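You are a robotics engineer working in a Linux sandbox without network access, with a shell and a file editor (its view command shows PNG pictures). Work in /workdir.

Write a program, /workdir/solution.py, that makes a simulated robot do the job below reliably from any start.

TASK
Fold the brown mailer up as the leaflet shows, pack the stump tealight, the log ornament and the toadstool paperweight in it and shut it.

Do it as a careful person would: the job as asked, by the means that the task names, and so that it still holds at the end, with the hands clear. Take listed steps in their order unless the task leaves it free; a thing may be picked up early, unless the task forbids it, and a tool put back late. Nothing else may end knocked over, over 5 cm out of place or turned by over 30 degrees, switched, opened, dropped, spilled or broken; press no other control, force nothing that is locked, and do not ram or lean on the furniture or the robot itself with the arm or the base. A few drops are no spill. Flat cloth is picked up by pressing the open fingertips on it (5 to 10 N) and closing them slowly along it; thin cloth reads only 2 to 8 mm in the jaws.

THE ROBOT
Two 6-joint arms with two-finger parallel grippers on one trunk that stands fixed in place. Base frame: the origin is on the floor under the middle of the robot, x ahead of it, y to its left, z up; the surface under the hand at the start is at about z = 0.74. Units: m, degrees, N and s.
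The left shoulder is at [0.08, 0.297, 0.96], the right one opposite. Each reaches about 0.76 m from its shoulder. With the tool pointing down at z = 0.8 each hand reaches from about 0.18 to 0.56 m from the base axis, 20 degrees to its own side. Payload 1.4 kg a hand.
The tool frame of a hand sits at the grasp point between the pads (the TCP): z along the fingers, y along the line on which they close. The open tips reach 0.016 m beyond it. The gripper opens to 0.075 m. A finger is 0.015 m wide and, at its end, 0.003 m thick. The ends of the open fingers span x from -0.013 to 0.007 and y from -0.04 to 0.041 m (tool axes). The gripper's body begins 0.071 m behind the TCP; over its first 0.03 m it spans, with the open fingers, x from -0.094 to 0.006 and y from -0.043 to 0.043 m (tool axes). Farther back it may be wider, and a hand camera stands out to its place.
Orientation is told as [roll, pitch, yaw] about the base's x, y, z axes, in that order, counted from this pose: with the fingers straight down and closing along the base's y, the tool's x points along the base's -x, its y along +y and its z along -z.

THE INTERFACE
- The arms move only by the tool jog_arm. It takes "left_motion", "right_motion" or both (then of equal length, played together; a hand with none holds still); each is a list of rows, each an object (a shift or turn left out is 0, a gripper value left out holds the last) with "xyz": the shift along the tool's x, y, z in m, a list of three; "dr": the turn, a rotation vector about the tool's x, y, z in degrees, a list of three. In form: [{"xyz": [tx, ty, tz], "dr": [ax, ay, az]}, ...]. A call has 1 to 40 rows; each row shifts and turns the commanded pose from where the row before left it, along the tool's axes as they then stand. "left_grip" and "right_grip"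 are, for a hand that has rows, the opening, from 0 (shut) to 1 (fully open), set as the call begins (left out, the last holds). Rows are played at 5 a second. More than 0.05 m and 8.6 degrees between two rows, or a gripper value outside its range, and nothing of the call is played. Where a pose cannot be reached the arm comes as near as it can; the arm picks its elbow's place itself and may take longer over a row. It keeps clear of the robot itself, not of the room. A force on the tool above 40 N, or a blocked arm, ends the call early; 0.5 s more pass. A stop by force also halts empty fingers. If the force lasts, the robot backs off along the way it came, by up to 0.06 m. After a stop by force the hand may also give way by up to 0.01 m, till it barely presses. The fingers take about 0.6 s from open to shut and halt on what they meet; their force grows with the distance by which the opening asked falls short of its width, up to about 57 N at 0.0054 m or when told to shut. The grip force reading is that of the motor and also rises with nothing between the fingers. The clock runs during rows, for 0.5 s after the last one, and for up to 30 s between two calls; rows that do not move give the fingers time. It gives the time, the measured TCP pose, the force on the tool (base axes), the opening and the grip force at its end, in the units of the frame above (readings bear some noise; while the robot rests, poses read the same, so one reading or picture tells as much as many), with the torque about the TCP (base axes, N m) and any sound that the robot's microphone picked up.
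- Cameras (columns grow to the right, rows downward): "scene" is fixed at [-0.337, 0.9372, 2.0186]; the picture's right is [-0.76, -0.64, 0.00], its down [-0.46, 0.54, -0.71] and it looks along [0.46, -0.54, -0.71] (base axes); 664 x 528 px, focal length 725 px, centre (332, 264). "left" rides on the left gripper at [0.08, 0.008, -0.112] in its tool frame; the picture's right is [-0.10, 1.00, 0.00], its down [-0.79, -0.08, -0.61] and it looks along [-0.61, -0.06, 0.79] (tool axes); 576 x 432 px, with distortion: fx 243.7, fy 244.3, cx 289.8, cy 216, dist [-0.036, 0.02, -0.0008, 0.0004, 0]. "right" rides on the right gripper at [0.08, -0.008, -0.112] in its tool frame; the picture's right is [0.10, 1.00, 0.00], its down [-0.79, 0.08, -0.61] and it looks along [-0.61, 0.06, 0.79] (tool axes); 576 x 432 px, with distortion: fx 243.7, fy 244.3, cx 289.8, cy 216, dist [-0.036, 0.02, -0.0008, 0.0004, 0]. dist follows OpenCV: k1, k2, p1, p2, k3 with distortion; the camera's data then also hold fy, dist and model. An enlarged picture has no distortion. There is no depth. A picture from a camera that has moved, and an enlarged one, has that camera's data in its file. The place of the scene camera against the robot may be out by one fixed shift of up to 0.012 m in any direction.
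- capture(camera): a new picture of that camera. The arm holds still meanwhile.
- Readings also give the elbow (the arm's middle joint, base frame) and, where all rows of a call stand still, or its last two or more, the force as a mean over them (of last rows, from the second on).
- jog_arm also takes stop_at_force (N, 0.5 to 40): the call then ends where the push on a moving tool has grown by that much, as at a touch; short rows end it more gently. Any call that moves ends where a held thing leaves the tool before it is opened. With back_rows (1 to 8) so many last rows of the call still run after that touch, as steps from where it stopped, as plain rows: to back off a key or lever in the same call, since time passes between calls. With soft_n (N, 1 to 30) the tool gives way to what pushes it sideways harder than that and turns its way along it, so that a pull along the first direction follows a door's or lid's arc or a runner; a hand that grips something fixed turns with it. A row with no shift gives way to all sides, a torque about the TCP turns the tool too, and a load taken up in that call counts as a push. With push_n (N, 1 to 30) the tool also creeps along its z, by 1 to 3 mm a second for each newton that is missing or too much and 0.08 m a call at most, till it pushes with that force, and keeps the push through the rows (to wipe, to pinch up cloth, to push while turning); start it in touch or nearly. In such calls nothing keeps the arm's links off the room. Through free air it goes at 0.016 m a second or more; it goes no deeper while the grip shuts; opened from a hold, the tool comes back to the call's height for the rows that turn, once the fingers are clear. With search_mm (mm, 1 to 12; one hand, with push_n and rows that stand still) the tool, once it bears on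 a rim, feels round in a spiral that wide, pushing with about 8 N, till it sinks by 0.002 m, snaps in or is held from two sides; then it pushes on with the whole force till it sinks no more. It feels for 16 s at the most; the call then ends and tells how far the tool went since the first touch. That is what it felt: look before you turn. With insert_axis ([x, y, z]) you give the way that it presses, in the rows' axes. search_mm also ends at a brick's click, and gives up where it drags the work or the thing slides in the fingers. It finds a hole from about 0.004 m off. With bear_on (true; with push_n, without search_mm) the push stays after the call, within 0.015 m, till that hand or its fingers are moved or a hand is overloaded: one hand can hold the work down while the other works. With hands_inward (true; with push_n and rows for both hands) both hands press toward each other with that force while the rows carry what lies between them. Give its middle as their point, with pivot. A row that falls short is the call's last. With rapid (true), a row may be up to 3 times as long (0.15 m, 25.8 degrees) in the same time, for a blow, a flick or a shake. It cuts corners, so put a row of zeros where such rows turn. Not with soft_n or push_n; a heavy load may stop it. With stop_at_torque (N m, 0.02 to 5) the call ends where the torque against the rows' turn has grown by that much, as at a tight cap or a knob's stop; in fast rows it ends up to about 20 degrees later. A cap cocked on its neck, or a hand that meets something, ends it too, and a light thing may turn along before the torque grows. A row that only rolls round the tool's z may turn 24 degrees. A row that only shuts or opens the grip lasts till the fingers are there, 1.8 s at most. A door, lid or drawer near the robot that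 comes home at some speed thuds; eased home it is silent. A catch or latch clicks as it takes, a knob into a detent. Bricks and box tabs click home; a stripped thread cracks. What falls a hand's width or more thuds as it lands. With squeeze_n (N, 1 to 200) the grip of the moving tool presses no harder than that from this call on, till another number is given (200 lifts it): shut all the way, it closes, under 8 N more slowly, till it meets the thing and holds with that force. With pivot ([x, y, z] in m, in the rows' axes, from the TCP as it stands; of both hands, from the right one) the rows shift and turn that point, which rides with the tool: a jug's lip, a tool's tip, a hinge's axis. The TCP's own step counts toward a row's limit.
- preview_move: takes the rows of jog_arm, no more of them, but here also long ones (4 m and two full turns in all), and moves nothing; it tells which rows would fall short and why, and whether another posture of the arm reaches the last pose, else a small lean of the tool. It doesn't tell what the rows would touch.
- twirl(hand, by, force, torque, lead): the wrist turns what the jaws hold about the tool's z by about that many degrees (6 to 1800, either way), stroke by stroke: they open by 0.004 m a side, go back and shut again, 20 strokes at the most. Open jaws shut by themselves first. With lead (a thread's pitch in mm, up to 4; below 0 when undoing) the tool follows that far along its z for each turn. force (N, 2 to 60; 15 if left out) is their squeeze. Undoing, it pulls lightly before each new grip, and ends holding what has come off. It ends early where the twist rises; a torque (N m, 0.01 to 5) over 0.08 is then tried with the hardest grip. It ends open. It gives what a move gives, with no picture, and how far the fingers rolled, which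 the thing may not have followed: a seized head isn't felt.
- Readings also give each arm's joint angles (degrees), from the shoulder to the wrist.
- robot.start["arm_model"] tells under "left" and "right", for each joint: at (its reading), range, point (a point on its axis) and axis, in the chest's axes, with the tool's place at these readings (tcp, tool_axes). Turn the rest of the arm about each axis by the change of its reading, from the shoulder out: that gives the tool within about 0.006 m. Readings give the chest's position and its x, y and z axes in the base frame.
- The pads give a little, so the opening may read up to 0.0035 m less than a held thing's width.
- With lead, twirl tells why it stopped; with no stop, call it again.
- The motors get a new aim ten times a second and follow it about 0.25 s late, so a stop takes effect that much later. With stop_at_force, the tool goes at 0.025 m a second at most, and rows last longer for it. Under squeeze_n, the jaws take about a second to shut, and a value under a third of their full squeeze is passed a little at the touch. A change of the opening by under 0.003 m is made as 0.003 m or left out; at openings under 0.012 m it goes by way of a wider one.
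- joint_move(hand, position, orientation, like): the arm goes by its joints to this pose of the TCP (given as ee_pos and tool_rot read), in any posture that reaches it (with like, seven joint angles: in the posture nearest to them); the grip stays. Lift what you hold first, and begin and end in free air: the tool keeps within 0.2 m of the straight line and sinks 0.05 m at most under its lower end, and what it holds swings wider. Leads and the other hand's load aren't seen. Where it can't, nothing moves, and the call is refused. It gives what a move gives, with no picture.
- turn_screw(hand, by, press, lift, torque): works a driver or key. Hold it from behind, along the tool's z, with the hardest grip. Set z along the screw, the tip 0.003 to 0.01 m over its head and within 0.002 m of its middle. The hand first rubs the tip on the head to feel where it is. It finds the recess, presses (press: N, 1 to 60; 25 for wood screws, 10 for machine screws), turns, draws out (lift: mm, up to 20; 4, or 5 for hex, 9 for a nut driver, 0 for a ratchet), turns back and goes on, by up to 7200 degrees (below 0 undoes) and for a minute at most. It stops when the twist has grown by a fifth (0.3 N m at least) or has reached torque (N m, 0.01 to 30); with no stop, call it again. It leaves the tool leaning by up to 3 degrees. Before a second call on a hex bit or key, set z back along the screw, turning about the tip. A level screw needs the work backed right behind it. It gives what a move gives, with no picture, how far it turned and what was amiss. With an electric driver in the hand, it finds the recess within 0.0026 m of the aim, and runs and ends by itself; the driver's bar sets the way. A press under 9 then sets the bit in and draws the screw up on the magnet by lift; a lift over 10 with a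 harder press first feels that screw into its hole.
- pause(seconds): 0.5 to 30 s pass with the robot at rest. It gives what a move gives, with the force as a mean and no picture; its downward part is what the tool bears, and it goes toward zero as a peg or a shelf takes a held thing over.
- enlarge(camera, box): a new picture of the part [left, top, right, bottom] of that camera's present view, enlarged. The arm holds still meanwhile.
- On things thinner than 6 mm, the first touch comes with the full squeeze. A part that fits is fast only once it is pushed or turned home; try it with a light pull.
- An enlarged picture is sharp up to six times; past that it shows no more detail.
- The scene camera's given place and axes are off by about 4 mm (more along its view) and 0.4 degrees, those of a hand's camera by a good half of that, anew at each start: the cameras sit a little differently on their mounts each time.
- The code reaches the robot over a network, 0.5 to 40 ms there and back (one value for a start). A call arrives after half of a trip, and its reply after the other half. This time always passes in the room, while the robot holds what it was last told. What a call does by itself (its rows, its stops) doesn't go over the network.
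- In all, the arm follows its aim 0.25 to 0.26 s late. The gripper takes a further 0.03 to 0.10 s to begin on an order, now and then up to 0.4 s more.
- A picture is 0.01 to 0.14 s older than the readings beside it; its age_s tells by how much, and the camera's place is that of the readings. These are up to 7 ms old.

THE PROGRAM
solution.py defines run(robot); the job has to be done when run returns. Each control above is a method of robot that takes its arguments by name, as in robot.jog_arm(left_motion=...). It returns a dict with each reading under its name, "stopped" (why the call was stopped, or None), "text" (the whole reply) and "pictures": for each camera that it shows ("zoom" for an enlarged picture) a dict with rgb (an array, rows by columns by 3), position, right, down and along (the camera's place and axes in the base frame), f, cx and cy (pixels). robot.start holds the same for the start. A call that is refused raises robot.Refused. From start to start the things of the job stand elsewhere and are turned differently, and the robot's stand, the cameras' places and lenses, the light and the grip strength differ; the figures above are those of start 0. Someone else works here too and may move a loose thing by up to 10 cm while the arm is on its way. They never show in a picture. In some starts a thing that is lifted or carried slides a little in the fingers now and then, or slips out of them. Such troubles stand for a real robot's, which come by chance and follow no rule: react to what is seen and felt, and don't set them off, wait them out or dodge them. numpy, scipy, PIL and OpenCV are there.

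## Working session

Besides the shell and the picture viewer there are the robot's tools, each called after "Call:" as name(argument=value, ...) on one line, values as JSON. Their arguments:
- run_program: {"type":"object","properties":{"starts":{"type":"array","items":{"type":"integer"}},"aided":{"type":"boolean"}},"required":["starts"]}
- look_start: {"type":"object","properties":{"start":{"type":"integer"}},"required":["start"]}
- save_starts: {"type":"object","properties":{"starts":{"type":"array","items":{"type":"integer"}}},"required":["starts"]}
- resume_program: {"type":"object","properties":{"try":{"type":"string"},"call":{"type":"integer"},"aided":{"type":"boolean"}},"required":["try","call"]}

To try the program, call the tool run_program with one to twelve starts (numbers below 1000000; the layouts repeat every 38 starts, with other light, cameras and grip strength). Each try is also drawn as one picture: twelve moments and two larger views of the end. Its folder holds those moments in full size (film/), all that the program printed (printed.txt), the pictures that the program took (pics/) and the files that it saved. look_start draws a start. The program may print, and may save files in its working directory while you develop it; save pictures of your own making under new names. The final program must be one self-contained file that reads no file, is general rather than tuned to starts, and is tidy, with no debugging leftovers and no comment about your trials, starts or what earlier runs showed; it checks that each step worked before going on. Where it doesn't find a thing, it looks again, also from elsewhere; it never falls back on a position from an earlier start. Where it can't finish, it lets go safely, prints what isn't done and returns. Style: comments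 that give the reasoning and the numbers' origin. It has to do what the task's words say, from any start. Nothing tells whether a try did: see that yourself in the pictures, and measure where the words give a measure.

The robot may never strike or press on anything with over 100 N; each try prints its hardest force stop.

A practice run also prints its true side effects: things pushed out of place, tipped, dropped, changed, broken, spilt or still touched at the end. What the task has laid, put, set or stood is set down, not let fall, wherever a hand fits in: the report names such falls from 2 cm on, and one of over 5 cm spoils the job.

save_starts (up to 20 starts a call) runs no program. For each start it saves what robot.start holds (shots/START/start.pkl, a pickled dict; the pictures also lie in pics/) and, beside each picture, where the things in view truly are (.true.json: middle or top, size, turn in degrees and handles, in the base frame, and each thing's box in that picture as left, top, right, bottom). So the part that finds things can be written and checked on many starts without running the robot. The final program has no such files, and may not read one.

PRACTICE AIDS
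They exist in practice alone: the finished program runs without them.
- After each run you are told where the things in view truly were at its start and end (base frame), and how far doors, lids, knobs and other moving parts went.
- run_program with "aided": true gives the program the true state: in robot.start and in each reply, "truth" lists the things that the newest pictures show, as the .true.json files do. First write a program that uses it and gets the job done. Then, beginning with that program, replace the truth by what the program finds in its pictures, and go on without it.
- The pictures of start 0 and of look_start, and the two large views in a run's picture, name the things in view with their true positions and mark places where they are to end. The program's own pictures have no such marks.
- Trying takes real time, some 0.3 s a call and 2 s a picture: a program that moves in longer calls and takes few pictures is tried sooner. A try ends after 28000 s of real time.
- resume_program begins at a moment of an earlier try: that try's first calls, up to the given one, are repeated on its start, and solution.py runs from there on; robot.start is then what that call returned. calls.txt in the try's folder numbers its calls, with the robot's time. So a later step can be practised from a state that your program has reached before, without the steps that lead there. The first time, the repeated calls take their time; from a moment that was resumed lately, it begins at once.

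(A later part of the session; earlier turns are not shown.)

```bash
cd /workdir && cat src/e_watch.py src/f_porter.py
```

```text
# --------------------------------------------------------------------- looking

# Hand poses as (x, y to the hand's own side, height, inward yaw, lean, inward roll).
# Round the blank, in attitudes like those of the work, to measure the arms' errors:
CALIBRATION = ((-40, 160, 130, 45, 0, 0), (30, 160, 70, 95, 0, -20), (-20, 140, 60, 80, 25, 15),
               (-50, 140, 70, 30, 25, -25), (-40, 90, 70, -15, 10, 25), (10, 130, 60, 5, -5, -5))
# High over the table's sides. Between them, these show it all to the hands' cameras and the scene camera:
LOOKOUTS = ((300, 400, 210, 20, 0, 0), (380, 340, 240, -25, 20, 0), (420, 270, 240, 25, 35, 0), (330, 290, 230, 70, 10, 0))


class Watcher(Rig):
    """The robot with what it has seen of the table, the mailer and the three things."""

    def __init__(self, robot):
        super().__init__(robot)
        self.hues, self.things = {}, {}
        self.lost, self.packed = set(SHAPES), set()
        self.table = self.rear = None

    @property
    def mailer(self):
        return self.belief.x[self.belief.at['mailer']].copy()

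    def angle(self, crease):
        return self.belief.x[self.belief.index(crease)]

    def expect(self, angles, spread=6):
        """Tell the belief how a move should have left these creases."""
        for crease, angle in angles.items():
            self.belief.reset(self.belief.index(crease), angle, spread)

    def go_to(self, hands, x, y, z, yaw, lean, roll, origin=(0, 0)):
        """To a place to look from or to wait at; as near as the arms get will do."""
        with suppress(Missed):
            self.move({hand: [(np.r_[origin, TABLE] + (x, y * SIDE[hand], z), attitude(-yaw * SIDE[hand], lean, -roll * SIDE[hand]))]
                       for hand in hands}, grip={hand: 0 for hand in hands})

    def sight(self, view):
        return Sight(self.belief, view, self.hues[view.name], self.table)

    def blank_places(self):
        """Places where the flat blank seems to lie. The arms hide other parts of it from the scene camera
        at each lookout, so those pictures are pooled; if that fails, the hands' cameras look."""
        scenes = []
        for lookout in LOOKOUTS:
            self.go_to(HANDS, *lookout)
            scenes.append(self.look('scene'))
            share, place = find_blank(self.belief, scenes)
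            if share > .4 or lookout is LOOKOUTS[-1]:
                yield place
        for lookout in LOOKOUTS:
            self.go_to(HANDS, *lookout)
            yield max(find_blank(self.belief, [self.look(hand)]) for hand in HANDS)[1]

    def calibrate(self):
        """Find the blank and measure the arms' errors on it."""
        for x, y, yaw in self.blank_places():
            belief = self.belief
            belief.reset(belief.at['mailer'], (x, y, wrap(yaw + 90) - 90), [12, 12, 2])
            self.observe(self.look('scene'))
            close = self.look('scene', self.scene_box(self.place((0, 70, 0)), 230))
            self.observe(close)
            hues = {'scene': [card_hue(belief, close)], 'left': [], 'right': []}
            origin = self.place((0, 50, 0))[:2].clip((390, -40), (420, 50))
            for pose in CALIBRATION:
                self.go_to(HANDS, *pose, origin)
                for hand in HANDS:
                    view = self.look(hand)
                    if self.observe(view) >= .45:
                        hues[hand].append(card_hue(belief, view))
            if all(len(hues[hand]) >= 4 for hand in HANDS):
                self.hues = {camera: np.median(values) for camera, values in hues.items()}
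                return
            self.belief = Belief()
        raise Failed('find the flat mailer')

    def explore(self):
        """Map the table and find the three things."""
        views = []
        for lookout in LOOKOUTS[::-1]:
            self.go_to(HANDS, *lookout)
            views += [self.look(camera) for camera in ('scene', *HANDS)]
        self.table, self.rear = map_table([self.sight(view) for view in views], self.mailer)
        self.note_things(views)
        for name in SHAPES:
            if name not in self.things and not self.search(name):
                raise Failed('find the ' + name)

    def note_things(self, views):
        """Take each thing's place from the view that shows it best. A scrap of card may look like one,
        so a new place counts only once the old one was seen empty. Returns the names of those seen."""
        sights = [self.sight(view) for view in views]
        for name, place in self.things.items():
            core = laid((SHAPES[name] + 10 * UP) / 2, place)
            if min(sight.samples(core).mean() for sight in sights) < -.7:
                self.lost.add(name)
        outlines, best = card_outlines(self.mailer, self.belief.angles()), {}
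        for sight in sights:
            for name, (quality, place) in find_things(sight, outlines).items():
                if name not in self.packed and quality > best.get(name, (0,))[0]:
                    if name in self.lost or np.linalg.norm(place[:2] - self.things[name][:2]) < 25:
                        best[name] = quality, place
        self.things.update({name: place for name, (_, place) in best.items()})
        self.lost -= set(best)
        return list(best)

    def note_packed(self, name):
        del self.things[name]
        self.packed.add(name)

    def search(self, name):
        """Look for a thing all over the table. False if it is nowhere."""
        for lookout in LOOKOUTS:
            self.go_to(HANDS, *lookout)
            if name in self.note_things([self.look(camera) for camera in ('scene', *HANDS)]):
                return True
        return False

    def measure(self, *doubtful, hands=HANDS):
        """Update the mailer's place and creases from the scene camera and these hands' cameras. The
        doubtful creases may stand anyhow; those in a tuple have turned alike. Returns the views and
        the share of the mailer, as it is now believed to be, where they show card."""
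        belief = self.belief
        views = [self.look('scene', self.scene_box(self.place((0, 40, 40)), 260))] + [self.look(hand) for hand in hands]
        sights = [self.sight(view) for view in views]
        areas = [sight.scale(self.place((0, 0, 0))) ** 2 for sight in sights]
        terms, where = np.eye(len(belief.x)), belief.at['mailer']
        slides = terms[where] * [[1], [1], [.5]]
        groups = [[belief.index(crease) for crease in np.atleast_1d(group)] for group in doubtful]

        def cover(x):       # in mm2, less a toll on each crease that stands otherwise than expected
            outlines = card_outlines(x[where], belief.angles(x))
            toll = np.minimum(20 * abs(x - belief.x)[belief.at['creases']], 500).sum()
            return sum(sight.cover(outlines) * area for sight, area in zip(sights, areas)) - toll

        def fit(place):
            x = belief.x.copy()
            x[where] = place
            x = climb(cover, x, slides)
            for group in groups:
                least = -36 if 'ear' in CREASES[group[0] - belief.at['creases'].start] else 0
                x = max([x] + [np.where(terms[group].any(0), angle, x) for angle in range(least, 109, 9)], key=cover)
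            return climb(cover, x, np.r_[slides, [terms[group].sum(0) for group in groups] or slides[:0]])

        x = fit(self.mailer)
        if on_card(sights, card_points(x[where], belief.angles(x))) < .93:
            x = max([x] + [fit(place) for place in likely_places(sights, self.mailer, belief.angles())], key=cover)
        belief.reset(where, x[where], [4, 4, 1.5])
        for crease, angle in belief.angles().items():
            if abs(angle) > 3:          # a crease that was bent has some 20 degrees of play
                belief.loosen(belief.index(crease), 1.5)
        for group in groups:
            belief.reset(group, x[group], 6)
        for view in views:
            self.observe(view, need=.3)
        return views, on_card(sights, card_points(self.mailer, belief.angles()))


# ------------------------------------------------------------- carrying things

OTHER = {'left': 'right', 'right': 'left'}
GRIP = np.array([-3., 0., 10.])         # the middle of the pads' ends, in the tool frame
WIDTH = {LOG: 21, STUMP: 47, TOADSTOOL: 45}
OPENING = {LOG: 45, STUMP: 75, TOADSTOOL: 72}


def low_pose(spot, R, opening):
    """The hand round a thing at spot (x, y), its lowest corner on the table."""
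    drop = -((block(-7, 5, -opening / 2, opening / 2, TIP[2], TIP[2]) - GRIP) @ R[2]).min()
    return np.r_[spot[:2], TABLE + drop] - R @ GRIP, R


def carrying(foot, spot, R, height=0):
    """The hand's pose at which the foot of a held thing, given in the tool frame, is this high over spot."""
    return spot + height * UP - R @ foot, R


# The things lie in a row along the box, the log across it in the middle. These are their places toward
# the stump's end; they leave 6 mm between the things and 13 mm to the wings.
ROW = {STUMP: 42, LOG: -2, TOADSTOOL: -43}
PACKING_LEAN = 32                       # keeps the fingers' fins and the wrist off the standing lid


class Porter(Watcher):

    def __init__(self, robot):
        super().__init__(robot)
        self.hand_for = {}
        self.taken = None

    def share_out(self):
        """Each thing goes to the hand on its side."""
        self.hand_for = {name: 'left' if place[1] > 0 else 'right' for name, place in self.things.items()}

    def inside_table(self, spot):
        return cv2.pointPolygonTest(self.table[:, :2].astype(np.float32), (float(spot[0]), float(spot[1])), True)

    def rear_at(self, y):
        return np.interp(y, GRID[0, :, 1], self.rear)

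    def obstacles(self, handled):
        """Points on all that a hand must keep off: standing card, the other things, the leaflet, which
        leans back by over 30 degrees, and whatever stands beside the table."""
        card = card_points(self.mailer, self.belief.angles())
        heights = range(0, 270, 20)
        foot = np.c_[self.rear, GRID[0, :, 1], np.full(len(self.rear), TABLE)][::3]
        sides = self.table[abs(self.table[:, 1]) > 480]
        return cKDTree(np.concatenate(
            [card[card[:, 2] > TABLE + 10]] + [laid(SHAPES[name], place) for name, place in self.things.items() if name != handled]
            + [foot + (.55 * z, 0, z) for z in heights] + [sides + z * UP for z in heights[3:9]]))

    @staticmethod
    def room(hand, poses, points, obstacles=None):
        """The least of what these poses leave to the joints' limits, the chest, the table and the obstacles,
        less a reserve of 5 degrees, 30 mm, 8 mm and 10 mm, and 10 at the most."""
        least, behind_tips = 10, points[points[:, 2] < -40]
        for p, R in poses:
            least = min(least, joint_margin(hand, p, R) - 5, off_chest(points @ R.T + p) - 30,
                        (behind_tips @ R[2]).min() + p[2] - TABLE - 8)
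            if obstacles is not None and least > -5:
                # The fifth joint's motor, 31 mm in radius, stands out by 100 mm along its axis.
                motor = p + R @ WRIST + np.outer((50, 100), joints(hand, p, R)[2][4])
                least = min(least, obstacles.query(points @ R.T + p, distance_upper_bound=20)[0].min() - 10,
                            obstacles.query(motor)[0].min() - 41)
        return least

    def packing(self, name, place, obstacles=None):
        """The best grip from which the thing at place can go to its slot as it is held: (room, tool axes)."""
        hand, points, options = self.hand_for[name], hand_points(OPENING[name]), []
        for way in (place[2], place[2] + 180) if name == LOG else range(0, 360, 15):
            pose = low_pose(place, attitude(way, PACKING_LEAN), OPENING[name])
            room = self.room(hand, (pose, lifted(pose, 70)), points, obstacles)
            options.append((room - abs(wrap(way)) / 60, room, pose[1]))
        return max(options, key=lambda option: option[0])[1:]

    def parking(self, name, zone):
        """A grip and the nearest spot outside the zone from where the thing can be packed: (tool axes, spot, turn)."""
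        hand, place, opening = self.hand_for[name], self.things[name], OPENING[name]
        points, obstacles, grips = hand_points(opening), self.obstacles(name), []
        for way in (place[2], place[2] + 180) if name == LOG else range(0, 360, 20):
            for lean in (15, 0, 30, -15, 45, -30):
                for roll in (0, -8, 8, -16, 16, -24, 24) if name == LOG else (0,):
                    pose = low_pose(place, attitude(way, lean, roll), opening)
                    room = self.room(hand, (pose, lifted(pose, 70)), points, obstacles)
                    grips.append((room - abs(lean - 15) / 12 - abs(roll) / 3 - abs(wrap(way)) / 90, room, pose))
        grips.sort(key=lambda grip: -grip[0])
        spots = np.array([(x, y * SIDE[hand]) for x in range(280, 560, 20) for y in range(180, 500, 20)], float)
        others = np.array([other[:2] for key, other in self.things.items() if key != name])
        spots = spots[(zone.query(spots)[0] > 68) & (cKDTree(others).query(spots)[0] > 95)]
        spots = [spot for spot in spots if self.inside_table(spot) > 50 and spot[0] < self.rear_at(spot[1]) - 60]
        # Near is good, and so is the middle of the arm's reach.
        spots.sort(key=lambda spot: np.linalg.norm(spot - place[:2]) + np.linalg.norm(spot - (400, 330 * SIDE[hand])))
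        for spot in spots:
            for spin in (0, 30, -30, 60, -60, 90, -90):
                if self.packing(name, np.r_[spot, place[2] + spin])[0] < 8:
                    continue
                for _, room, pose in grips[:10]:
                    end = low_pose(spot, rz(spin) @ pose[1], opening)
                    way = lifted(blend(pose, end, .5), 30), end, lifted(end, 70)
                    if room > -5 and self.room(hand, way, points, obstacles) > 0:
                        return pose[1], spot, spin
        raise Failed('find room for the ' + name)

    def travel(self, hand, pose, **options):
        """Through free air to a pose over the table, turning the way that the wrist allows."""
        start = lifted(self.goal[hand], max(0, TABLE + 110 - self.goal[hand][0][2]))
        end = lifted(pose, max(0, TABLE + 110 - pose[0][2]))
        middle = blend(start, end, .5)
        if np.linalg.norm(pose[0][:2] - self.goal[OTHER[hand]][0][:2]) < 250:
            self.go_to([OTHER[hand]], *LOOKOUTS[0])
        if joint_margin(hand, *middle) < 5:
            middle = (middle[0] + (380, 300 * SIDE[hand], TABLE + 130)) / 2, attitude(0, 15)
        self.move({hand: [start, middle, end, pose]}, **options)

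    def take(self, name, choose_grip):
        """Grip a thing with the tool axes that choose_grip gives for its latest place. It may have been
        moved, so the hand keeps looking on its way down. Returns the thing's foot in the tool frame."""
        hand, opening = self.hand_for[name], OPENING[name]

        def over(height):
            place = self.things[name]
            turned = wrap(2 * (place[2] - before[2])) / 2 if name == LOG else 0
            return lifted(low_pose(place, rz(turned) @ R, opening), height)

        def unmoved():
            return np.linalg.norm(self.things[name][:2] - before[:2]) < 20
        for _ in range(6):
            before, R = self.things[name], choose_grip()
            self.travel(hand, over(65), grip={hand: opening})
            if name not in self.note_things([self.look(hand)]):
                raise Missed
            if unmoved():
                self.steer(hand, over(26), GRIP, (0, 0, 0), 2, reach=8, step=20)
                self.note_things([self.look(hand)])
                if name in self.lost:
                    raise Missed
                if unmoved():
                    break
        else:
            raise Missed
        # The toadstool is widest only 6 mm up, so the tips go right down until they rest on the table.
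        self.move({hand: [over(16), over(-5)]}, step=4)
        self.pinch(hand, 15, WIDTH[name] - 7, WIDTH[name] + 7, rest=7)
        (p, R), spot = self.pose(hand), np.r_[self.things[name][:2], TABLE]
        foot = R.T @ (spot - low_pose(p + R @ GRIP, R, opening)[0]) * (1, 0, 1)
        self.taken = foot, spot, R
        return foot

    def still_holding(self, name):
        if abs(self.opening(self.hand_for[name]) - WIDTH[name]) > 7:
            raise Missed

    def set_down(self, name, foot, spot, R, opening):
        """Lower the held thing till its foot is at spot, let go and rise."""
        hand, pose = self.hand_for[name], carrying(foot, spot, R)
        self.steer(hand, lifted(pose, 6), foot, (0, 0, 0), 2, reach=8, step=12)
        self.still_holding(name)
        self.move({hand: [lifted(pose, -1.5)]}, step=4)
        self.move({}, grip={hand: opening}, rest=3)
        self.taken = None
        self.relax(hand)
        self.move({hand: [lifted(pose, 25), lifted(pose, 85)]}, step=25)

    def put_back(self, name):
        """Return a thing that is still in the hand to where it was taken from."""
        taken, self.taken, hand = self.taken, None, self.hand_for[name]
        if taken is not None:
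            self.still_holding(name)
            foot, spot, R = taken
            ahead, out, z = self.spot(hand, foot)
            height = max(z, 80 if max(abs(ahead), abs(out)) < 130 else 25)
            self.move({hand: [lifted(self.goal[hand], height - z), carrying(*taken, height)]}, step=25)
            self.set_down(name, *taken, OPENING[name])

    def park(self, name, zone):
        """Carry a thing out of the zone, just high enough to pass over what is in between."""
        hand, plan = self.hand_for[name], []

        def choose_grip():
            plan[:] = self.parking(name, zone)
            return plan[0]
        foot = self.take(name, choose_grip)
        (_, spot, spin), start = plan, self.things[name]
        others = cKDTree([other[:2] for key, other in self.things.items() if key != name])
        height = 12 if others.query(np.linspace(start[:2], spot, 20))[0].min() > 85 else 30
        end = foot, np.r_[spot, TABLE], rz(spin) @ self.taken[2]
        self.move({hand: [carrying(*self.taken, height)]}, step=12)
        self.move({hand: [carrying(*end, height)]}, step=30)
        self.set_down(name, *end, OPENING[name])
        self.things[name] = np.r_[spot, start[2] + spin]

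    def pack(self, name):
        """Carry a thing low to the side wall, then over it and past the wing to its place in the row."""
        hand = self.hand_for[name]
        out = ROW[name] * SIDE[hand] * SIDE[self.hand_for[STUMP]]
        # The fingers widen toward the hand, so near an end wall the hand tilts away from it. The
        # thing then lands on one edge, with its middle some 4 mm up.
        roll = -out / 4.7
        foot = self.take(name, lambda: self.packing(name, self.things[name], self.obstacles(name))[1])

        def carried(ahead, out, z, roll=0):
            return self.at(hand, ahead, out, z, 0, PACKING_LEAN, roll, foot)
        start, beside = carrying(*self.taken, 32), carried(-12, 180, 32)
        way = [start, blend(start, beside, .5), beside]
        if joint_margin(hand, *way[1]) < 5:
            way[1] = way[1][0], beside[1]
        self.move({hand: way[:1]}, step=15)
        self.relax(hand)
        self.move({hand: way[1:]}, step=30)
        self.still_holding(name)
        self.move({hand: [carried(-12, 165, 78), carried(-6, out, 78)]}, step=25)
        self.steer(hand, carried(1, out, 32, roll), foot, (0, 0, 0), 2, reach=8, step=15)
        p, R = carried(1, out, CARD + WIDTH[name] / 2 * sin(abs(roll)), roll)
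        self.set_down(name, foot, p + R @ foot, R, WIDTH[name] + 6)
        self.note_packed(name)
        self.move({hand: [carried(-15, out, 100), carried(-25, 180, 120)]})
```

```bash
cd /workdir && cat src/h_job.py; cat t_things.py; ls shots
```

```text
# --------------------------------------------------------------------- the job

EAR_IN = 65


class Job(Folder):
    """The steps in the leaflet's order, each checked in pictures and tried again if need be."""

    def survey(self, *doubtful):
        """Look the mailer and the things over; again from closer by if the mailer is not where it was."""
        for _ in range(3):
            with suppress(Missed):
                self.stand_by()
            before = self.mailer
            views, share = self.measure(*doubtful)
            if share > .85 and np.linalg.norm(self.mailer[:2] - before[:2]) < 30:
                self.note_things(views)
                return
        raise Failed('make out how the mailer lies')

    def achieve(self, what, action, done, doubtful=(), station=None, tries=4):
        for attempt in range(tries):
            if station is not None:
                self.bring(station)
            try:
                action(attempt)
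            except Missed:
                self.withdraw()
            self.survey(*doubtful)
            if done():
                return
        raise Failed(what)

    def plan_stations(self):
        """Where the mailer is worked on. The arms bend a crease well only if it runs ahead between
        them, so the lid first lies to the side that is nearer, and then away from the robot."""
        self.lid_hand = 'left' if self.mailer[2] > -90 else 'right'
        self.front_hand, side = OTHER[self.lid_hand], SIDE[self.lid_hand]
        edge = min(x for x in range(100, 600, 5) if self.inside_table((x, 0)) > 0)
        foot = self.rear_at(np.arange(-100, 101, 5)).min()
        # A side flap reaches 220 mm from the middle, and the base 93 mm.
        self.first = np.array([max(min(390, foot - 235), edge + 95, 350), -35 * side, 90 * side - 90.])
        self.second = np.array([max(420, edge + 85), 0, -90.])

    def zone(self, station):
        """Points of the table that the card and the low hands will still pass over."""
        places = list(self.route(station))
        lanes = [(self.second, y) for y in range(-270, 271, 30)]
        if station is self.first:
            places += list(np.linspace(self.first, self.second, 12))
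            lanes += [(self.first, y * SIDE[self.lid_hand]) for y in range(-240, 331, 30)]
        angles = {} if station is self.first else self.belief.angles()
        card = np.concatenate([card_points(place, angles)[::3] for place in places])
        hands = [place[:2] + (x, y) for place, y in lanes for x in (-45, 0, 45)]
        return cKDTree(np.r_[card[card[:, 2] < TABLE + 30, :2], hands])

    def handle(self, name, action):
        """Do something with a thing. If that goes wrong, get clear and look for it again. One that has
        slipped out over the box and is nowhere on the table lies in the box."""
        try:
            action()
        except Missed:
            over_box = self.taken is not None and (abs(self.spot(self.hand_for[name])[:2]) < (65, 110)).all()
            with suppress(Missed):
                self.put_back(name)
            self.withdraw()
            if name not in self.packed and not self.search(name):
                if not over_box or self.angle('outer+') < 80:
                    raise Failed('find the ' + name)
                self.note_packed(name)

    def clear_way(self, station):
        zone = self.zone(station)
        for _ in range(10):
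            gaps = {name: zone.query(place[:2])[0] for name, place in self.things.items()}
            in_way = [name for name in gaps if gaps[name] < 50]
            if not in_way:
                return
            name = max(in_way, key=lambda name: abs(self.things[name][1]))
            self.handle(name, lambda: self.park(name, zone))
            self.survey()
        raise Failed('clear the table for the folding')

    def bring(self, station, closeness=1.):
        """Have the mailer at its station, with the things out of the way. The slack is what the joints'
        ranges allow; it widens with each try, since a poor place is still better than giving up."""
        slack, reserve = np.array((35, 35, 10) if station is self.first else (18, 28, 5.5)), 0
        for attempt in range(9):
            self.clear_way(station)
            if (abs(self.mailer - station) < slack * (closeness + attempt / 6)).all():
                return
            try:
                if self.angle('back') < 30:
                    self.slide_blank(station, reserve)
                elif self.angle('front') > 55 and self.angle('lid') < 15:
                    self.shift_box(station)
                else:
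                    return
            except Missed:
                self.withdraw()
                reserve = min(reserve + 3, 9)
            self.survey()
        raise Failed('move the mailer to where both arms reach it')

    def put_in(self, name):
        for _ in range(6):
            self.bring(self.second)
            if self.packing(name, self.things[name], self.obstacles(name))[0] < 0:
                self.handle(name, lambda: self.park(name, self.zone(self.second)))
            else:
                self.handle(name, lambda: self.pack(name))
            self.survey()
            if name in self.packed:
                return
        raise Failed('pack the ' + name)

    def set_up(self):
        self.settle(*HANDS)
        self.calibrate()
        self.explore()
        self.share_out()
        self.plan_stations()
        self.survey()
        self.bring(self.first, .4)

    def walls(self):
        angle = self.angle
        self.achieve('start the front and back walls', self.start_walls, lambda: angle('front') > 12 and angle('back') > 6,
                     (('base', 'back'), 'base', 'front'), self.first)
        # The back wall has to stand within 7 degrees of upright, or its ears jam under the side walls' tops. That
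        # takes a bend to 153 degrees. The finger feels this only roughly, but it leaves the ears 21 degrees back.
        ears = 'back ear+', 'back ear-'
        for far_enough in (158, 162, 168):
            self.achieve('fold the back wall up', partial(self.back_wall, far_enough), lambda: angle('back') > 65, ('back', *ears), self.first)
            if np.mean([angle(ear) for ear in ears]) < -21:
                break
        self.achieve('fold the front wall up', self.front_wall, lambda: angle('front') > 65, ('front', 'front ear+', 'front ear-'))
        self.bring(self.second, .7)

    def all_ears(self):
        for hand in HANDS:
            ears = 'back ear' + END[hand], 'front ear' + END[hand]
            self.achieve('fold the ears in', partial(self.ears, hand), lambda: min(map(self.angle, ears)) > EAR_IN,
                         (*ears, 'front', 'back'), self.second)

    def outer_walls(self):
        for hand in HANDS:
            side = 'outer' + END[hand], 'inner' + END[hand]
            self.achieve('fold the outer walls up', partial(self.raise_side, hand), lambda: self.angle(side[0]) > 22, side, self.second, 6)

    def inner_walls(self):
        for hand in HANDS[::-1]:
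            outer, clicks = 'outer' + END[hand], self.clicks

            def locked():
                return self.clicks > clicks
            self.achieve('roll the inner walls down', partial(self.lock_side, hand, locked),
                         lambda: hand in self.seated and self.angle(outer) > 80, (outer,), self.second, 6)

    def contents(self):
        for name in ROW:
            self.put_in(name)

    def wings(self):
        for hand in HANDS[::-1]:
            wing = 'wing' + END[hand]
            self.achieve('fold the wings in', partial(self.wing, hand), lambda: self.angle(wing) > 78, (wing,), self.second)

    def lid(self):
        # The shut lid lies inside the box's outline, so pictures tell only that it has not sprung up
        # again. The fingers tell that it went home, just under the walls' 62 mm.
        self.achieve('shut the lid', self.shut, lambda: self.lid_height < 64 and self.angle('lid') > 74, ('lid', 'tuck'), self.second)

    STEPS = {'set_up': 'finding and placing the mailer', 'walls': 'the front and back walls', 'all_ears': 'the ears',
             'outer_walls': 'the outer walls', 'inner_walls': 'the inner walls', 'contents': 'the packing',
             'wings': "the lid's wings", 'lid': 'shutting the lid'}


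def run(robot):
    job, left = Job(robot), dict(Job.STEPS)
    try:
        for step in Job.STEPS:
            getattr(job, step)()
            del left[step]
        print('Done: the mailer is folded, packed and shut.')
    except (Failed, Missed, robot.Refused) as failure:
        job.withdraw()
        print(f'Could not {failure}.' if isinstance(failure, Failed) else 'A move was stopped or refused.')
        print('Not done:', ', '.join(left.values()))
import sys,glob,pickle,json,time
for f in('a_geom','b_belief','c_vision','d_motion'): exec(open(f'src/{f}.py').read())
np.set_printoptions(precision=1,suppress=True,linewidth=200)
class Rb: pass
def one(s):
    S=pickle.load(open(f'shots/{s}/start.pkl','rb')); r=Rb(); r.start=S; g=Rig(r); b=g.belief; T={}
    for c in ('scene','left','right'):
        for t in json.load(open(f'shots/{s}/pics/000_{c}.true.json'))['things']: T[t['name']]=t
    V={c:View(c,S['pictures'][c],S) for c in ('scene','left','right')}
    p,sc=find_blank(b,V['scene']); b.reset(b.at['mailer'],p,[12,12,2]); ok=[c for c in V if g.observe(V[c])>.45] or ['scene']
    H={c:learn_hues(b,V[c]) for c in ok}; place=b.x[b.at['mailer']]
    table,foot=map_table([Sight(b,V[c],H[c]) for c in ok],place)
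    o='%d edge %d foot %d '%(s,[x for x in range(100,500,5) if on_table(table,(x,0))>0][0],foot)
    for c in ok:
        F=find_things(Sight(b,V[c],H[c],table),card_outlines(place,{})); o+=' |%s %.2f:'%(c[0],H[c][1]-H[c][0])
        for n,(q,pl) in F.items():
            e=pl[:2]-np.array(T[n]['centre'][:2])*1000 if n in T else np.array([99,99]); o+=' %s %.2f %d'%(n[0],q,np.linalg.norm(e))+(' %d°'%((pl[2]-T[n]['yaw']+90)%180-90) if n==LOG and n in T else '')+(' !!' if np.linalg.norm(e)>35 else '')
    return o
from multiprocessing import Pool
for o in Pool(2).map(one,[int(a) for a in sys.argv[1:]] or range(38)): print(o)
0
1
10
11
12
13
14
15
16
17
18
19
2
20
21
22
23
24
25
26
27
28
29
3
30
31
32
33
34
35
36
37
4
5
6
7
8
9
```

```bash
cd /workdir && cat src/a_geom.py src/b_belief.py
```

```text
"""Fold the brown mailer as its leaflet shows, pack the three things in it and shut it.

The order is the leaflet's: front and back walls, the four ears, the outer walls, the inner walls
till their tabs click, then the contents, the lid's wings, the tuck flap and the lid. One hand
holds the mailer while the other bends a crease.

The program carries a model of the blank, with its place and all its crease angles, and fits it to
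the pictures. That tells how each step came out, and it also measures by how much the soft arms
lie off their readings. A step that has not worked is tried again.

Lengths are in mm and angles in degrees everywhere but at the robot's interface.
"""
from contextlib import contextmanager, suppress
from functools import partial

import cv2
import numpy as np
from scipy.ndimage import gaussian_filter1d, map_coordinates
from scipy.spatial import cKDTree

# ------------------------------------------------------------------ rotations

UP = np.array([0., 0., 1.])
DOWNWARD = np.diag([-1., 1., -1.])      # the tool's axes at roll = pitch = yaw = 0


def turn(vector):
    """Rotation matrix of a rotation vector."""
    return cv2.Rodrigues(np.radians(np.asarray(vector, float)))[0]


def turn_vector(R):
    return np.degrees(cv2.Rodrigues(np.ascontiguousarray(R))[0][:, 0])


def rx(angle):
    return turn((angle, 0, 0))


def ry(angle):
    return turn((0, angle, 0))


def rz(angle):
    return turn((0, 0, angle))


def cos(angle):
    return np.cos(np.radians(angle))


def sin(angle):
    return np.sin(np.radians(angle))


def wrap(angle):
    return (angle + 180) % 360 - 180


def unit(v):
    return v / np.linalg.norm(v, axis=-1, keepdims=True)


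def cross(a, b):
    """np.cross for single vectors, without its overhead."""
    return np.array([a[1] * b[2] - a[2] * b[1], a[2] * b[0] - a[0] * b[2], a[0] * b[1] - a[1] * b[0]])


def attitude(yaw, lean=0, roll=0):
    """Tool axes. The fingers' fins point toward yaw and the camera sits opposite; lean
    swings the tips toward yaw, roll swings them toward yaw + 90."""
    return rz(yaw) @ rx(roll) @ ry(-lean) @ DOWNWARD


def blend(a, b, share):
    """The pose that lies this share of the way from a to b."""
    return a[0] + share * (b[0] - a[0]), a[1] @ turn(share * turn_vector(a[1].T @ b[1]))


# ------------------------------------------------------------------- the arms

HANDS = ('left', 'right')
SIDE = {'left': 1, 'right': -1}
# Link sizes and joint ranges are those of robot.start["arm_model"], the ranges less 2 degrees.
# The elbow is also kept bent: near full stretch it cannot follow its command.
WRIST = np.array([-44., 0., -166.3])    # where the last two axes meet, in the tool frame
UPPER_ARM, FOREARM, WRIST_LINK = 264., 252.3, 74.
JOINT_RANGE = np.array([[-145, 145], [-88, 118], [25, 175], [-88, 88], [-88, 88], [-118, 118]])


def joints(hand, p, R):
    """Angles, points and axes of the six joints for a tool pose; None if it is out of reach."""
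    wrist = p + R @ WRIST
    foot = np.array([60., 300. * SIDE[hand], 960.])
    swing = np.arctan2(wrist[1] - foot[1], wrist[0] - foot[0])
    out = np.array([np.cos(swing), np.sin(swing), 0.])
    across = np.array([-out[1], out[0], 0.])
    z = R[:, 2]
    link_pitch = np.arctan2(z @ out, z[2]) % (2 * np.pi)
    link = np.sin(link_pitch) * out + np.cos(link_pitch) * UP
    fifth = cross(link, across)
    shoulder, fourth = foot + 20 * out, wrist - WRIST_LINK * link
    span = fourth - shoulder
    length = np.linalg.norm(span)
    cosine = (UPPER_ARM ** 2 + length ** 2 - FOREARM ** 2) / (2 * UPPER_ARM * length)
    if abs(cosine) > 1:
        return None
    upper_pitch = np.arctan2(span @ out, span[2]) - np.arccos(cosine)
    elbow = shoulder + UPPER_ARM * (np.sin(upper_pitch) * out + np.cos(upper_pitch) * UP)
    fore = fourth - elbow
    fore_pitch = np.arctan2(fore @ out, fore[2]) % (2 * np.pi) + np.radians(13.76)   # the forearm's crank
    spin = np.arctan2(-R[:, 0] @ cross(z, fifth), -R[:, 0] @ fifth)
    angles = np.degrees([swing, upper_pitch, fore_pitch - upper_pitch, link_pitch - fore_pitch,
                         np.arcsin(np.clip(z @ across, -1, 1)), spin])
    return (angles, np.array([foot, shoulder, elbow, fourth, wrist, wrist]),
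            np.array([UP, across, across, across, fifth, z]))


def joint_margin(hand, p, R):
    """Degrees left to the nearest joint limit."""
    solution = joints(hand, p, R)
    if solution is None:
        return -99.
    return np.minimum(solution[0] - JOINT_RANGE[:, 0], JOINT_RANGE[:, 1] - solution[0]).min()


def block(x0, x1, y0, y1, z0, z1):
    return np.array([[x, y, z] for x in (x0, x1) for y in (y0, y1) for z in (z0, z1)], float)


def fingers(opening):
    """The fingers and their carrier as convex pieces in the tool frame."""
    def cut(side, z, x0, x1, thickness):
        return [[x, side * (opening / 2 + y), z] for x in (x0, x1) for y in (0, thickness)]
    pieces = [block(-94, 6, -43, 43, -92, -68)]
    for s in (1, -1):
        pieces.append(np.array(cut(s, 16, -7, 5, 2.5) + cut(s, -10, -28, 6, 7) + cut(s, -42, -58, 6, 19), float))
        pieces.append(np.array(cut(s, -42, -58, 6, 19) + cut(s, -58, -96, 6, 19) + cut(s, -68, -96, 6, 19), float))
    return pieces


def hand_points(opening):
    """Points all over the hand, its camera and its wrist in the tool frame."""
    pieces = fingers(opening) + [block(68, 105, -22, 22, -140, -100), block(-74, -14, -30, 30, -200, -92)]
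    return np.unique(np.concatenate([(piece[:, None] + piece[None]).reshape(-1, 3) / 2 for piece in pieces]), axis=0)


def off_chest(points):
    """Distance to the slab that carries the arms, as the scene camera shows it."""
    return np.linalg.norm(np.maximum(abs(points - (55, 0, 835)) - (122, 440, 30), 0), axis=-1).min()


# ----------------------------------------------------------------- the mailer

# The blank, measured on enlarged pictures of it lying flat. Its frame has the origin on the
# table under the middle of the base, u along the base's length and v toward the lid.
TABLE = 740.
CARD = 3.


def cut_blank():
    """name: (parent panel, a point of the crease, its axis, outline), parents first."""
    def symmetric(half):
        return half + [(-u, v) for u, v in half][::-1]
    ear = [(89.8, 56.5), (137, 56.5), (141, 60.5), (141, 95.5), (116, 110.5), (89.8, 110.5)]
    wing = [(82.2, 116), (90, 116), (98, 119.5), (106, 125), (119, 139), (133, 160), (133, 194), (82.2, 211)]
    outer = [(93.3, -55.3), (152.3, -55.3), (152.3, 55.3), (93.3, 55.3)]
    top = [(152.3, -52), (159, -51.5), (159, 51.5), (152.3, 52)]
    inner = [(159, -51.5), (217.5, -48.8), (217.5, 48.8), (159, 51.5)]
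    tuck = [(78, 218), (78, 249), (76.3, 257.4), (71.6, 264.6), (64.4, 269.3), (56, 271)]
    front = [(3.5, -103.5), (8, -107), (10, -113), (91.3, -113), (91.3, -54)]
    # The base has no crease of its own; its angle tells how far it is tipped up about the back one.
    panels = {'base': (None, (0, 54), (-1, 0), symmetric([(93.3, -54), (93.3, 54)])),
              'front': ('base', (0, -54), (-1, 0), symmetric(front)),
              'back': ('base', (0, 54), (1, 0), symmetric([(91.3, 54), (91.3, 113)])),
              'lid': ('back', (0, 113), (1, 0), symmetric([(82.5, 113), (82.5, 218)])),
              'tuck': ('lid', (0, 218), (1, 0), symmetric(tuck))}
    for end, s in (('+', 1), ('-', -1)):
        for name, parent, crease, outline, flip in (
                ('front ear', 'front', 89.8, ear, -1), ('back ear', 'back', 89.8, ear, 1),
                ('wing', 'lid', 82.2, wing, 1), ('outer', 'base', 93.3, outer, 1),
                ('top', 'outer' + end, 152.3, top, 1), ('inner', 'top' + end, 159, inner, 1)):
            panels[name + end] = (parent, (s * crease, 0), (0, -s), [(s * u, flip * v) for u, v in outline][::s * flip])
    return {name: (parent, np.array([*point, 0.]), np.array([*axis, 0.]), np.array(outline, float))
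            for name, (parent, point, axis, outline) in panels.items()}


PANELS = cut_blank()
CREASES = list(PANELS)
SLOTS = [np.array([(u - 2.2, v - 11), (u - 2.2, v + 11), (u + 2.2, v + 11), (u + 2.2, v - 11)])
         for u in (-87.3, 87.3) for v in (-28.5, 28.5)]


def fold(angles):
    """Per panel the (R, t) that carries a point of the flat blank's mid-plane into the mailer's frame."""
    placed = {}
    for name, (parent, point, axis, _) in PANELS.items():
        (R, t), Q = placed.get(parent, (np.eye(3), UP * CARD / 2)), turn(axis * angles.get(name, 0))
        placed[name] = R @ Q, R @ (point - Q @ point) + t
    return placed


def within(outline, points):
    a, b = outline[None], np.roll(outline, -1, 0)[None]
    x, y = points[:, :1], points[:, 1:2]
    with np.errstate(divide='ignore', invalid='ignore'):
        left_of = x < a[..., 0] + (y - a[..., 1]) * (b[..., 0] - a[..., 0]) / (b[..., 1] - a[..., 1])
    return (((a[..., 1] > y) != (b[..., 1] > y)) & left_of).sum(1) % 2 == 1


def rim(outline, step=4.):
    """Points along an anticlockwise outline, and the outward normal at each."""
    points, normals = [], []
    for a, b in zip(outline, np.roll(outline, -1, 0)):
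        count = max(1, round(np.linalg.norm(b - a) / step))
        points += [a + (b - a) * (i + .5) / count for i in range(count)]
        normals += [unit(b - a) @ [[0, -1], [1, 0]]] * count
    return np.array(points), np.array(normals)


def cut_edges():
    """Per panel, points on its cut edges with their outward normals."""
    edges = {}
    for name, (*_, outline) in PANELS.items():
        points, normals = rim(outline)
        cut = ~np.any([within(other[3], points + .6 * normals) for other in PANELS.values()], 0)
        if name.startswith('inner'):        # the tabs stand out of this edge
            cut &= ~((abs(points[:, 0]) > 217) & (abs(abs(points[:, 1]) - 29) < 12))
        parts = [(points[cut], normals[cut])] + [rim(slot) for slot in SLOTS if name == 'base']
        edges[name] = tuple(np.pad(np.concatenate(part), ((0, 0), (0, 1))) for part in zip(*parts))
    return edges


def face_points(outline, step=10):
    """Points all over a panel."""
    grid = np.stack(np.meshgrid(*map(np.arange, outline.min(0), outline.max(0), (step, step))), -1).reshape(-1, 2)
    return np.pad(np.r_[rim(outline, step)[0], grid[within(outline, grid)]], ((0, 0), (0, 1)))


EDGES = cut_edges()
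FACES = {name: face_points(outline) for name, (*_, outline) in PANELS.items()}


# ------------------------------------------------------------ the three things

def rings(*sections):
    """Points round the z axis, for each (radius, height)."""
    return np.array([[r * cos(a), r * sin(a), z] for r, z in sections for a in range(0, 360, 20)])


# Convex shapes as measured in the pictures, standing on z = 0. The log lies along x.
LOG, STUMP, TOADSTOOL = 'log ornament', 'stump tealight', 'toadstool paperweight'
SHAPES = {LOG: rings((10.3, -35), (10.3, 35)) @ ry(90) + 10 * UP,
          STUMP: rings((25.5, 0), (23, 20)),
          TOADSTOOL: rings((20, 0), (23, 6), (19, 14), (9, 20))}


# ------------------------------------------------- what is known of the errors

def tool_reading(reply, hand):
    roll, pitch, yaw = reply[hand + '_tool_rot']
    return np.array(reply[hand + '_ee_pos']) * 1000, rz(yaw) @ ry(pitch) @ rx(roll) @ DOWNWARD


def hinge_twist(point, axis):
    """(w, v) such that a point X moves by w x X + v for each degree about this axis."""
    return np.radians(np.r_[axis, cross(point, axis)])


class Belief:
    """A Gaussian over the arms' and cameras' errors, the mailer's place and its crease angles.

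    The hands lie several degrees off their readings, mostly through offsets of the joints and
    flex under the arm's weight. Every picture of the mailer, whose shape is known, measures that."""

    def __init__(self):
        terms = [('scene', 0, [5, 5, 7, .5, .5, .5]),           # shift and turn, as the cameras are specified
                 ('jitter', 0, [1] * 6),                        # what is left over, anew for each picture
                 ('mailer', 0, [300, 300, 180]),
                 ('creases', 0, [.2] * len(CREASES))]
        for hand in HANDS:
            terms += [(hand + ' offset', 0, [3] * 6),
                      (hand + ' flex', [0, .05, 0, .55, .75, 2], [.01, .1, .1, .3, .3, 1]),     # degrees per N m
                      (hand + ' foot', [0, 0, 0, 0, -.6, 0], [9, 7, 5, .4, .4, .01]),
                      (hand + ' mount', 0, [1.5, 1.5, 2.5, .2, .2, .2])]
        self.at, means, spreads = {}, [], []
        for name, mean, spread in terms:
            self.at[name] = slice(len(means), len(means) + len(spread))
            means += list(np.broadcast_to(mean, len(spread)))
            spreads += spread
        self.x, self.P = np.array(means, float), np.diag(np.square(spreads))

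    def index(self, crease):
        return self.at['creases'].start + CREASES.index(crease)

    def reset(self, where, mean, spread):
        """Forget these terms and start them anew."""
        where = np.atleast_1d(np.arange(len(self.x))[where])
        self.P[where, :] = self.P[:, where] = 0
        self.x[where], self.P[where, where] = mean, np.square(spread)

    def loosen(self, where, spread):
        where = np.atleast_1d(np.arange(len(self.x))[where])
        self.P[where, where] += np.square(spread)

    def angles(self, x=None):
        return dict(zip(CREASES, (self.x if x is None else x)[self.at['creases']]))

    def frame(self, x=None):
        """The mailer's (R, t) in the base frame."""
        cx, cy, yaw = (self.x if x is None else x)[self.at['mailer']]
        return rz(yaw), np.array([cx, cy, TABLE])

    def arm_error(self, hand, p, R, x):
        """The rigid motion (Q, t) from the read to the true hand, and its twists by the terms."""
        twists = np.zeros((len(x), 6))
        solution = joints(hand, p, R)
        if solution is None:
            return np.eye(3), np.zeros(3), twists
        _, points, axes = solution
        # The links' weights in N, where they act, and the last joint that carries each.
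        weights = ((14.4, points[1:3].mean(0), 1), (9.6, points[2:4].mean(0), 2), (4.6, points[3:5].mean(0), 3),
                   (3.9, points[4], 4), (7.4, p + R @ [-40, 0, -100], 5))
        foot = x[self.at[hand + ' foot']]
        Q = turn(foot[3:])
        t = points[0] - Q @ points[0] + foot[:3]
        twists[self.at[hand + ' foot']] = np.r_[np.eye(6)[3:], [hinge_twist(points[0], a) for a in np.eye(3)]]
        for j, (offset, flex) in enumerate(zip(x[self.at[hand + ' offset']], x[self.at[hand + ' flex']])):
            torque = sum(-w * cross(c - points[j], UP) @ axes[j] for w, c, last in weights if last >= j) / 1000
            twist = hinge_twist(Q @ points[j] + t, Q @ axes[j])
            twists[self.at[hand + ' offset'].start + j] = twist
            twists[self.at[hand + ' flex'].start + j] = twist * torque
            step = turn(axes[j] * (offset + flex * torque))
            Q, t = Q @ step, t + Q @ (points[j] - step @ points[j])
        return Q, t, twists

    def true_pose(self, hand, p, R):
        Q, t, _ = self.arm_error(hand, p, R, self.x)
        return Q @ p + t, Q @ R

    def read_pose(self, hand, p, R):
        """The reading at which the hand truly has this pose."""
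        guess = p, R
        for _ in range(4):
            Q, t, _ = self.arm_error(hand, *guess, self.x)
            guess = Q.T @ (p - t), Q.T @ R
        return guess

    def camera(self, view, x):
        """The true place and axes of a view's camera, and their twists by the terms."""
        if view.name == 'scene':
            Q, t, twists = np.eye(3), np.zeros(3), np.zeros((len(x), 6))
        else:
            Q, t, twists = self.arm_error(view.name, *view.tool, x)
        c, R = Q @ view.position + t, Q @ view.axes
        for term in ('scene' if view.name == 'scene' else view.name + ' mount', 'jitter'):
            error = x[self.at[term]]
            c, R = c + R @ error[:3], R @ turn(error[3:])
            twists[self.at[term]] = np.r_[np.c_[np.zeros((3, 3)), R.T], [hinge_twist(c, a) for a in R.T]]
        return c, R, twists

    def panels(self, x):
        """Per panel its (R, t) in the base frame and its twists by the terms."""
        M, origin = self.frame(x)
        slide = np.zeros((len(x), 6))
        slide[self.at['mailer']] = [*np.eye(6)[3:5], hinge_twist(origin, UP)]
        placed = {}
        for name, (R, t) in fold(self.angles(x)).items():
            R, t = M @ R, M @ t + origin
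            parent, point, axis, _ = PANELS[name]
            twists = (placed[parent][2] if parent else slide).copy()
            twists[self.index(name)] = hinge_twist(R @ point + t, R @ axis)
            placed[name] = R, t, twists
        return placed
```

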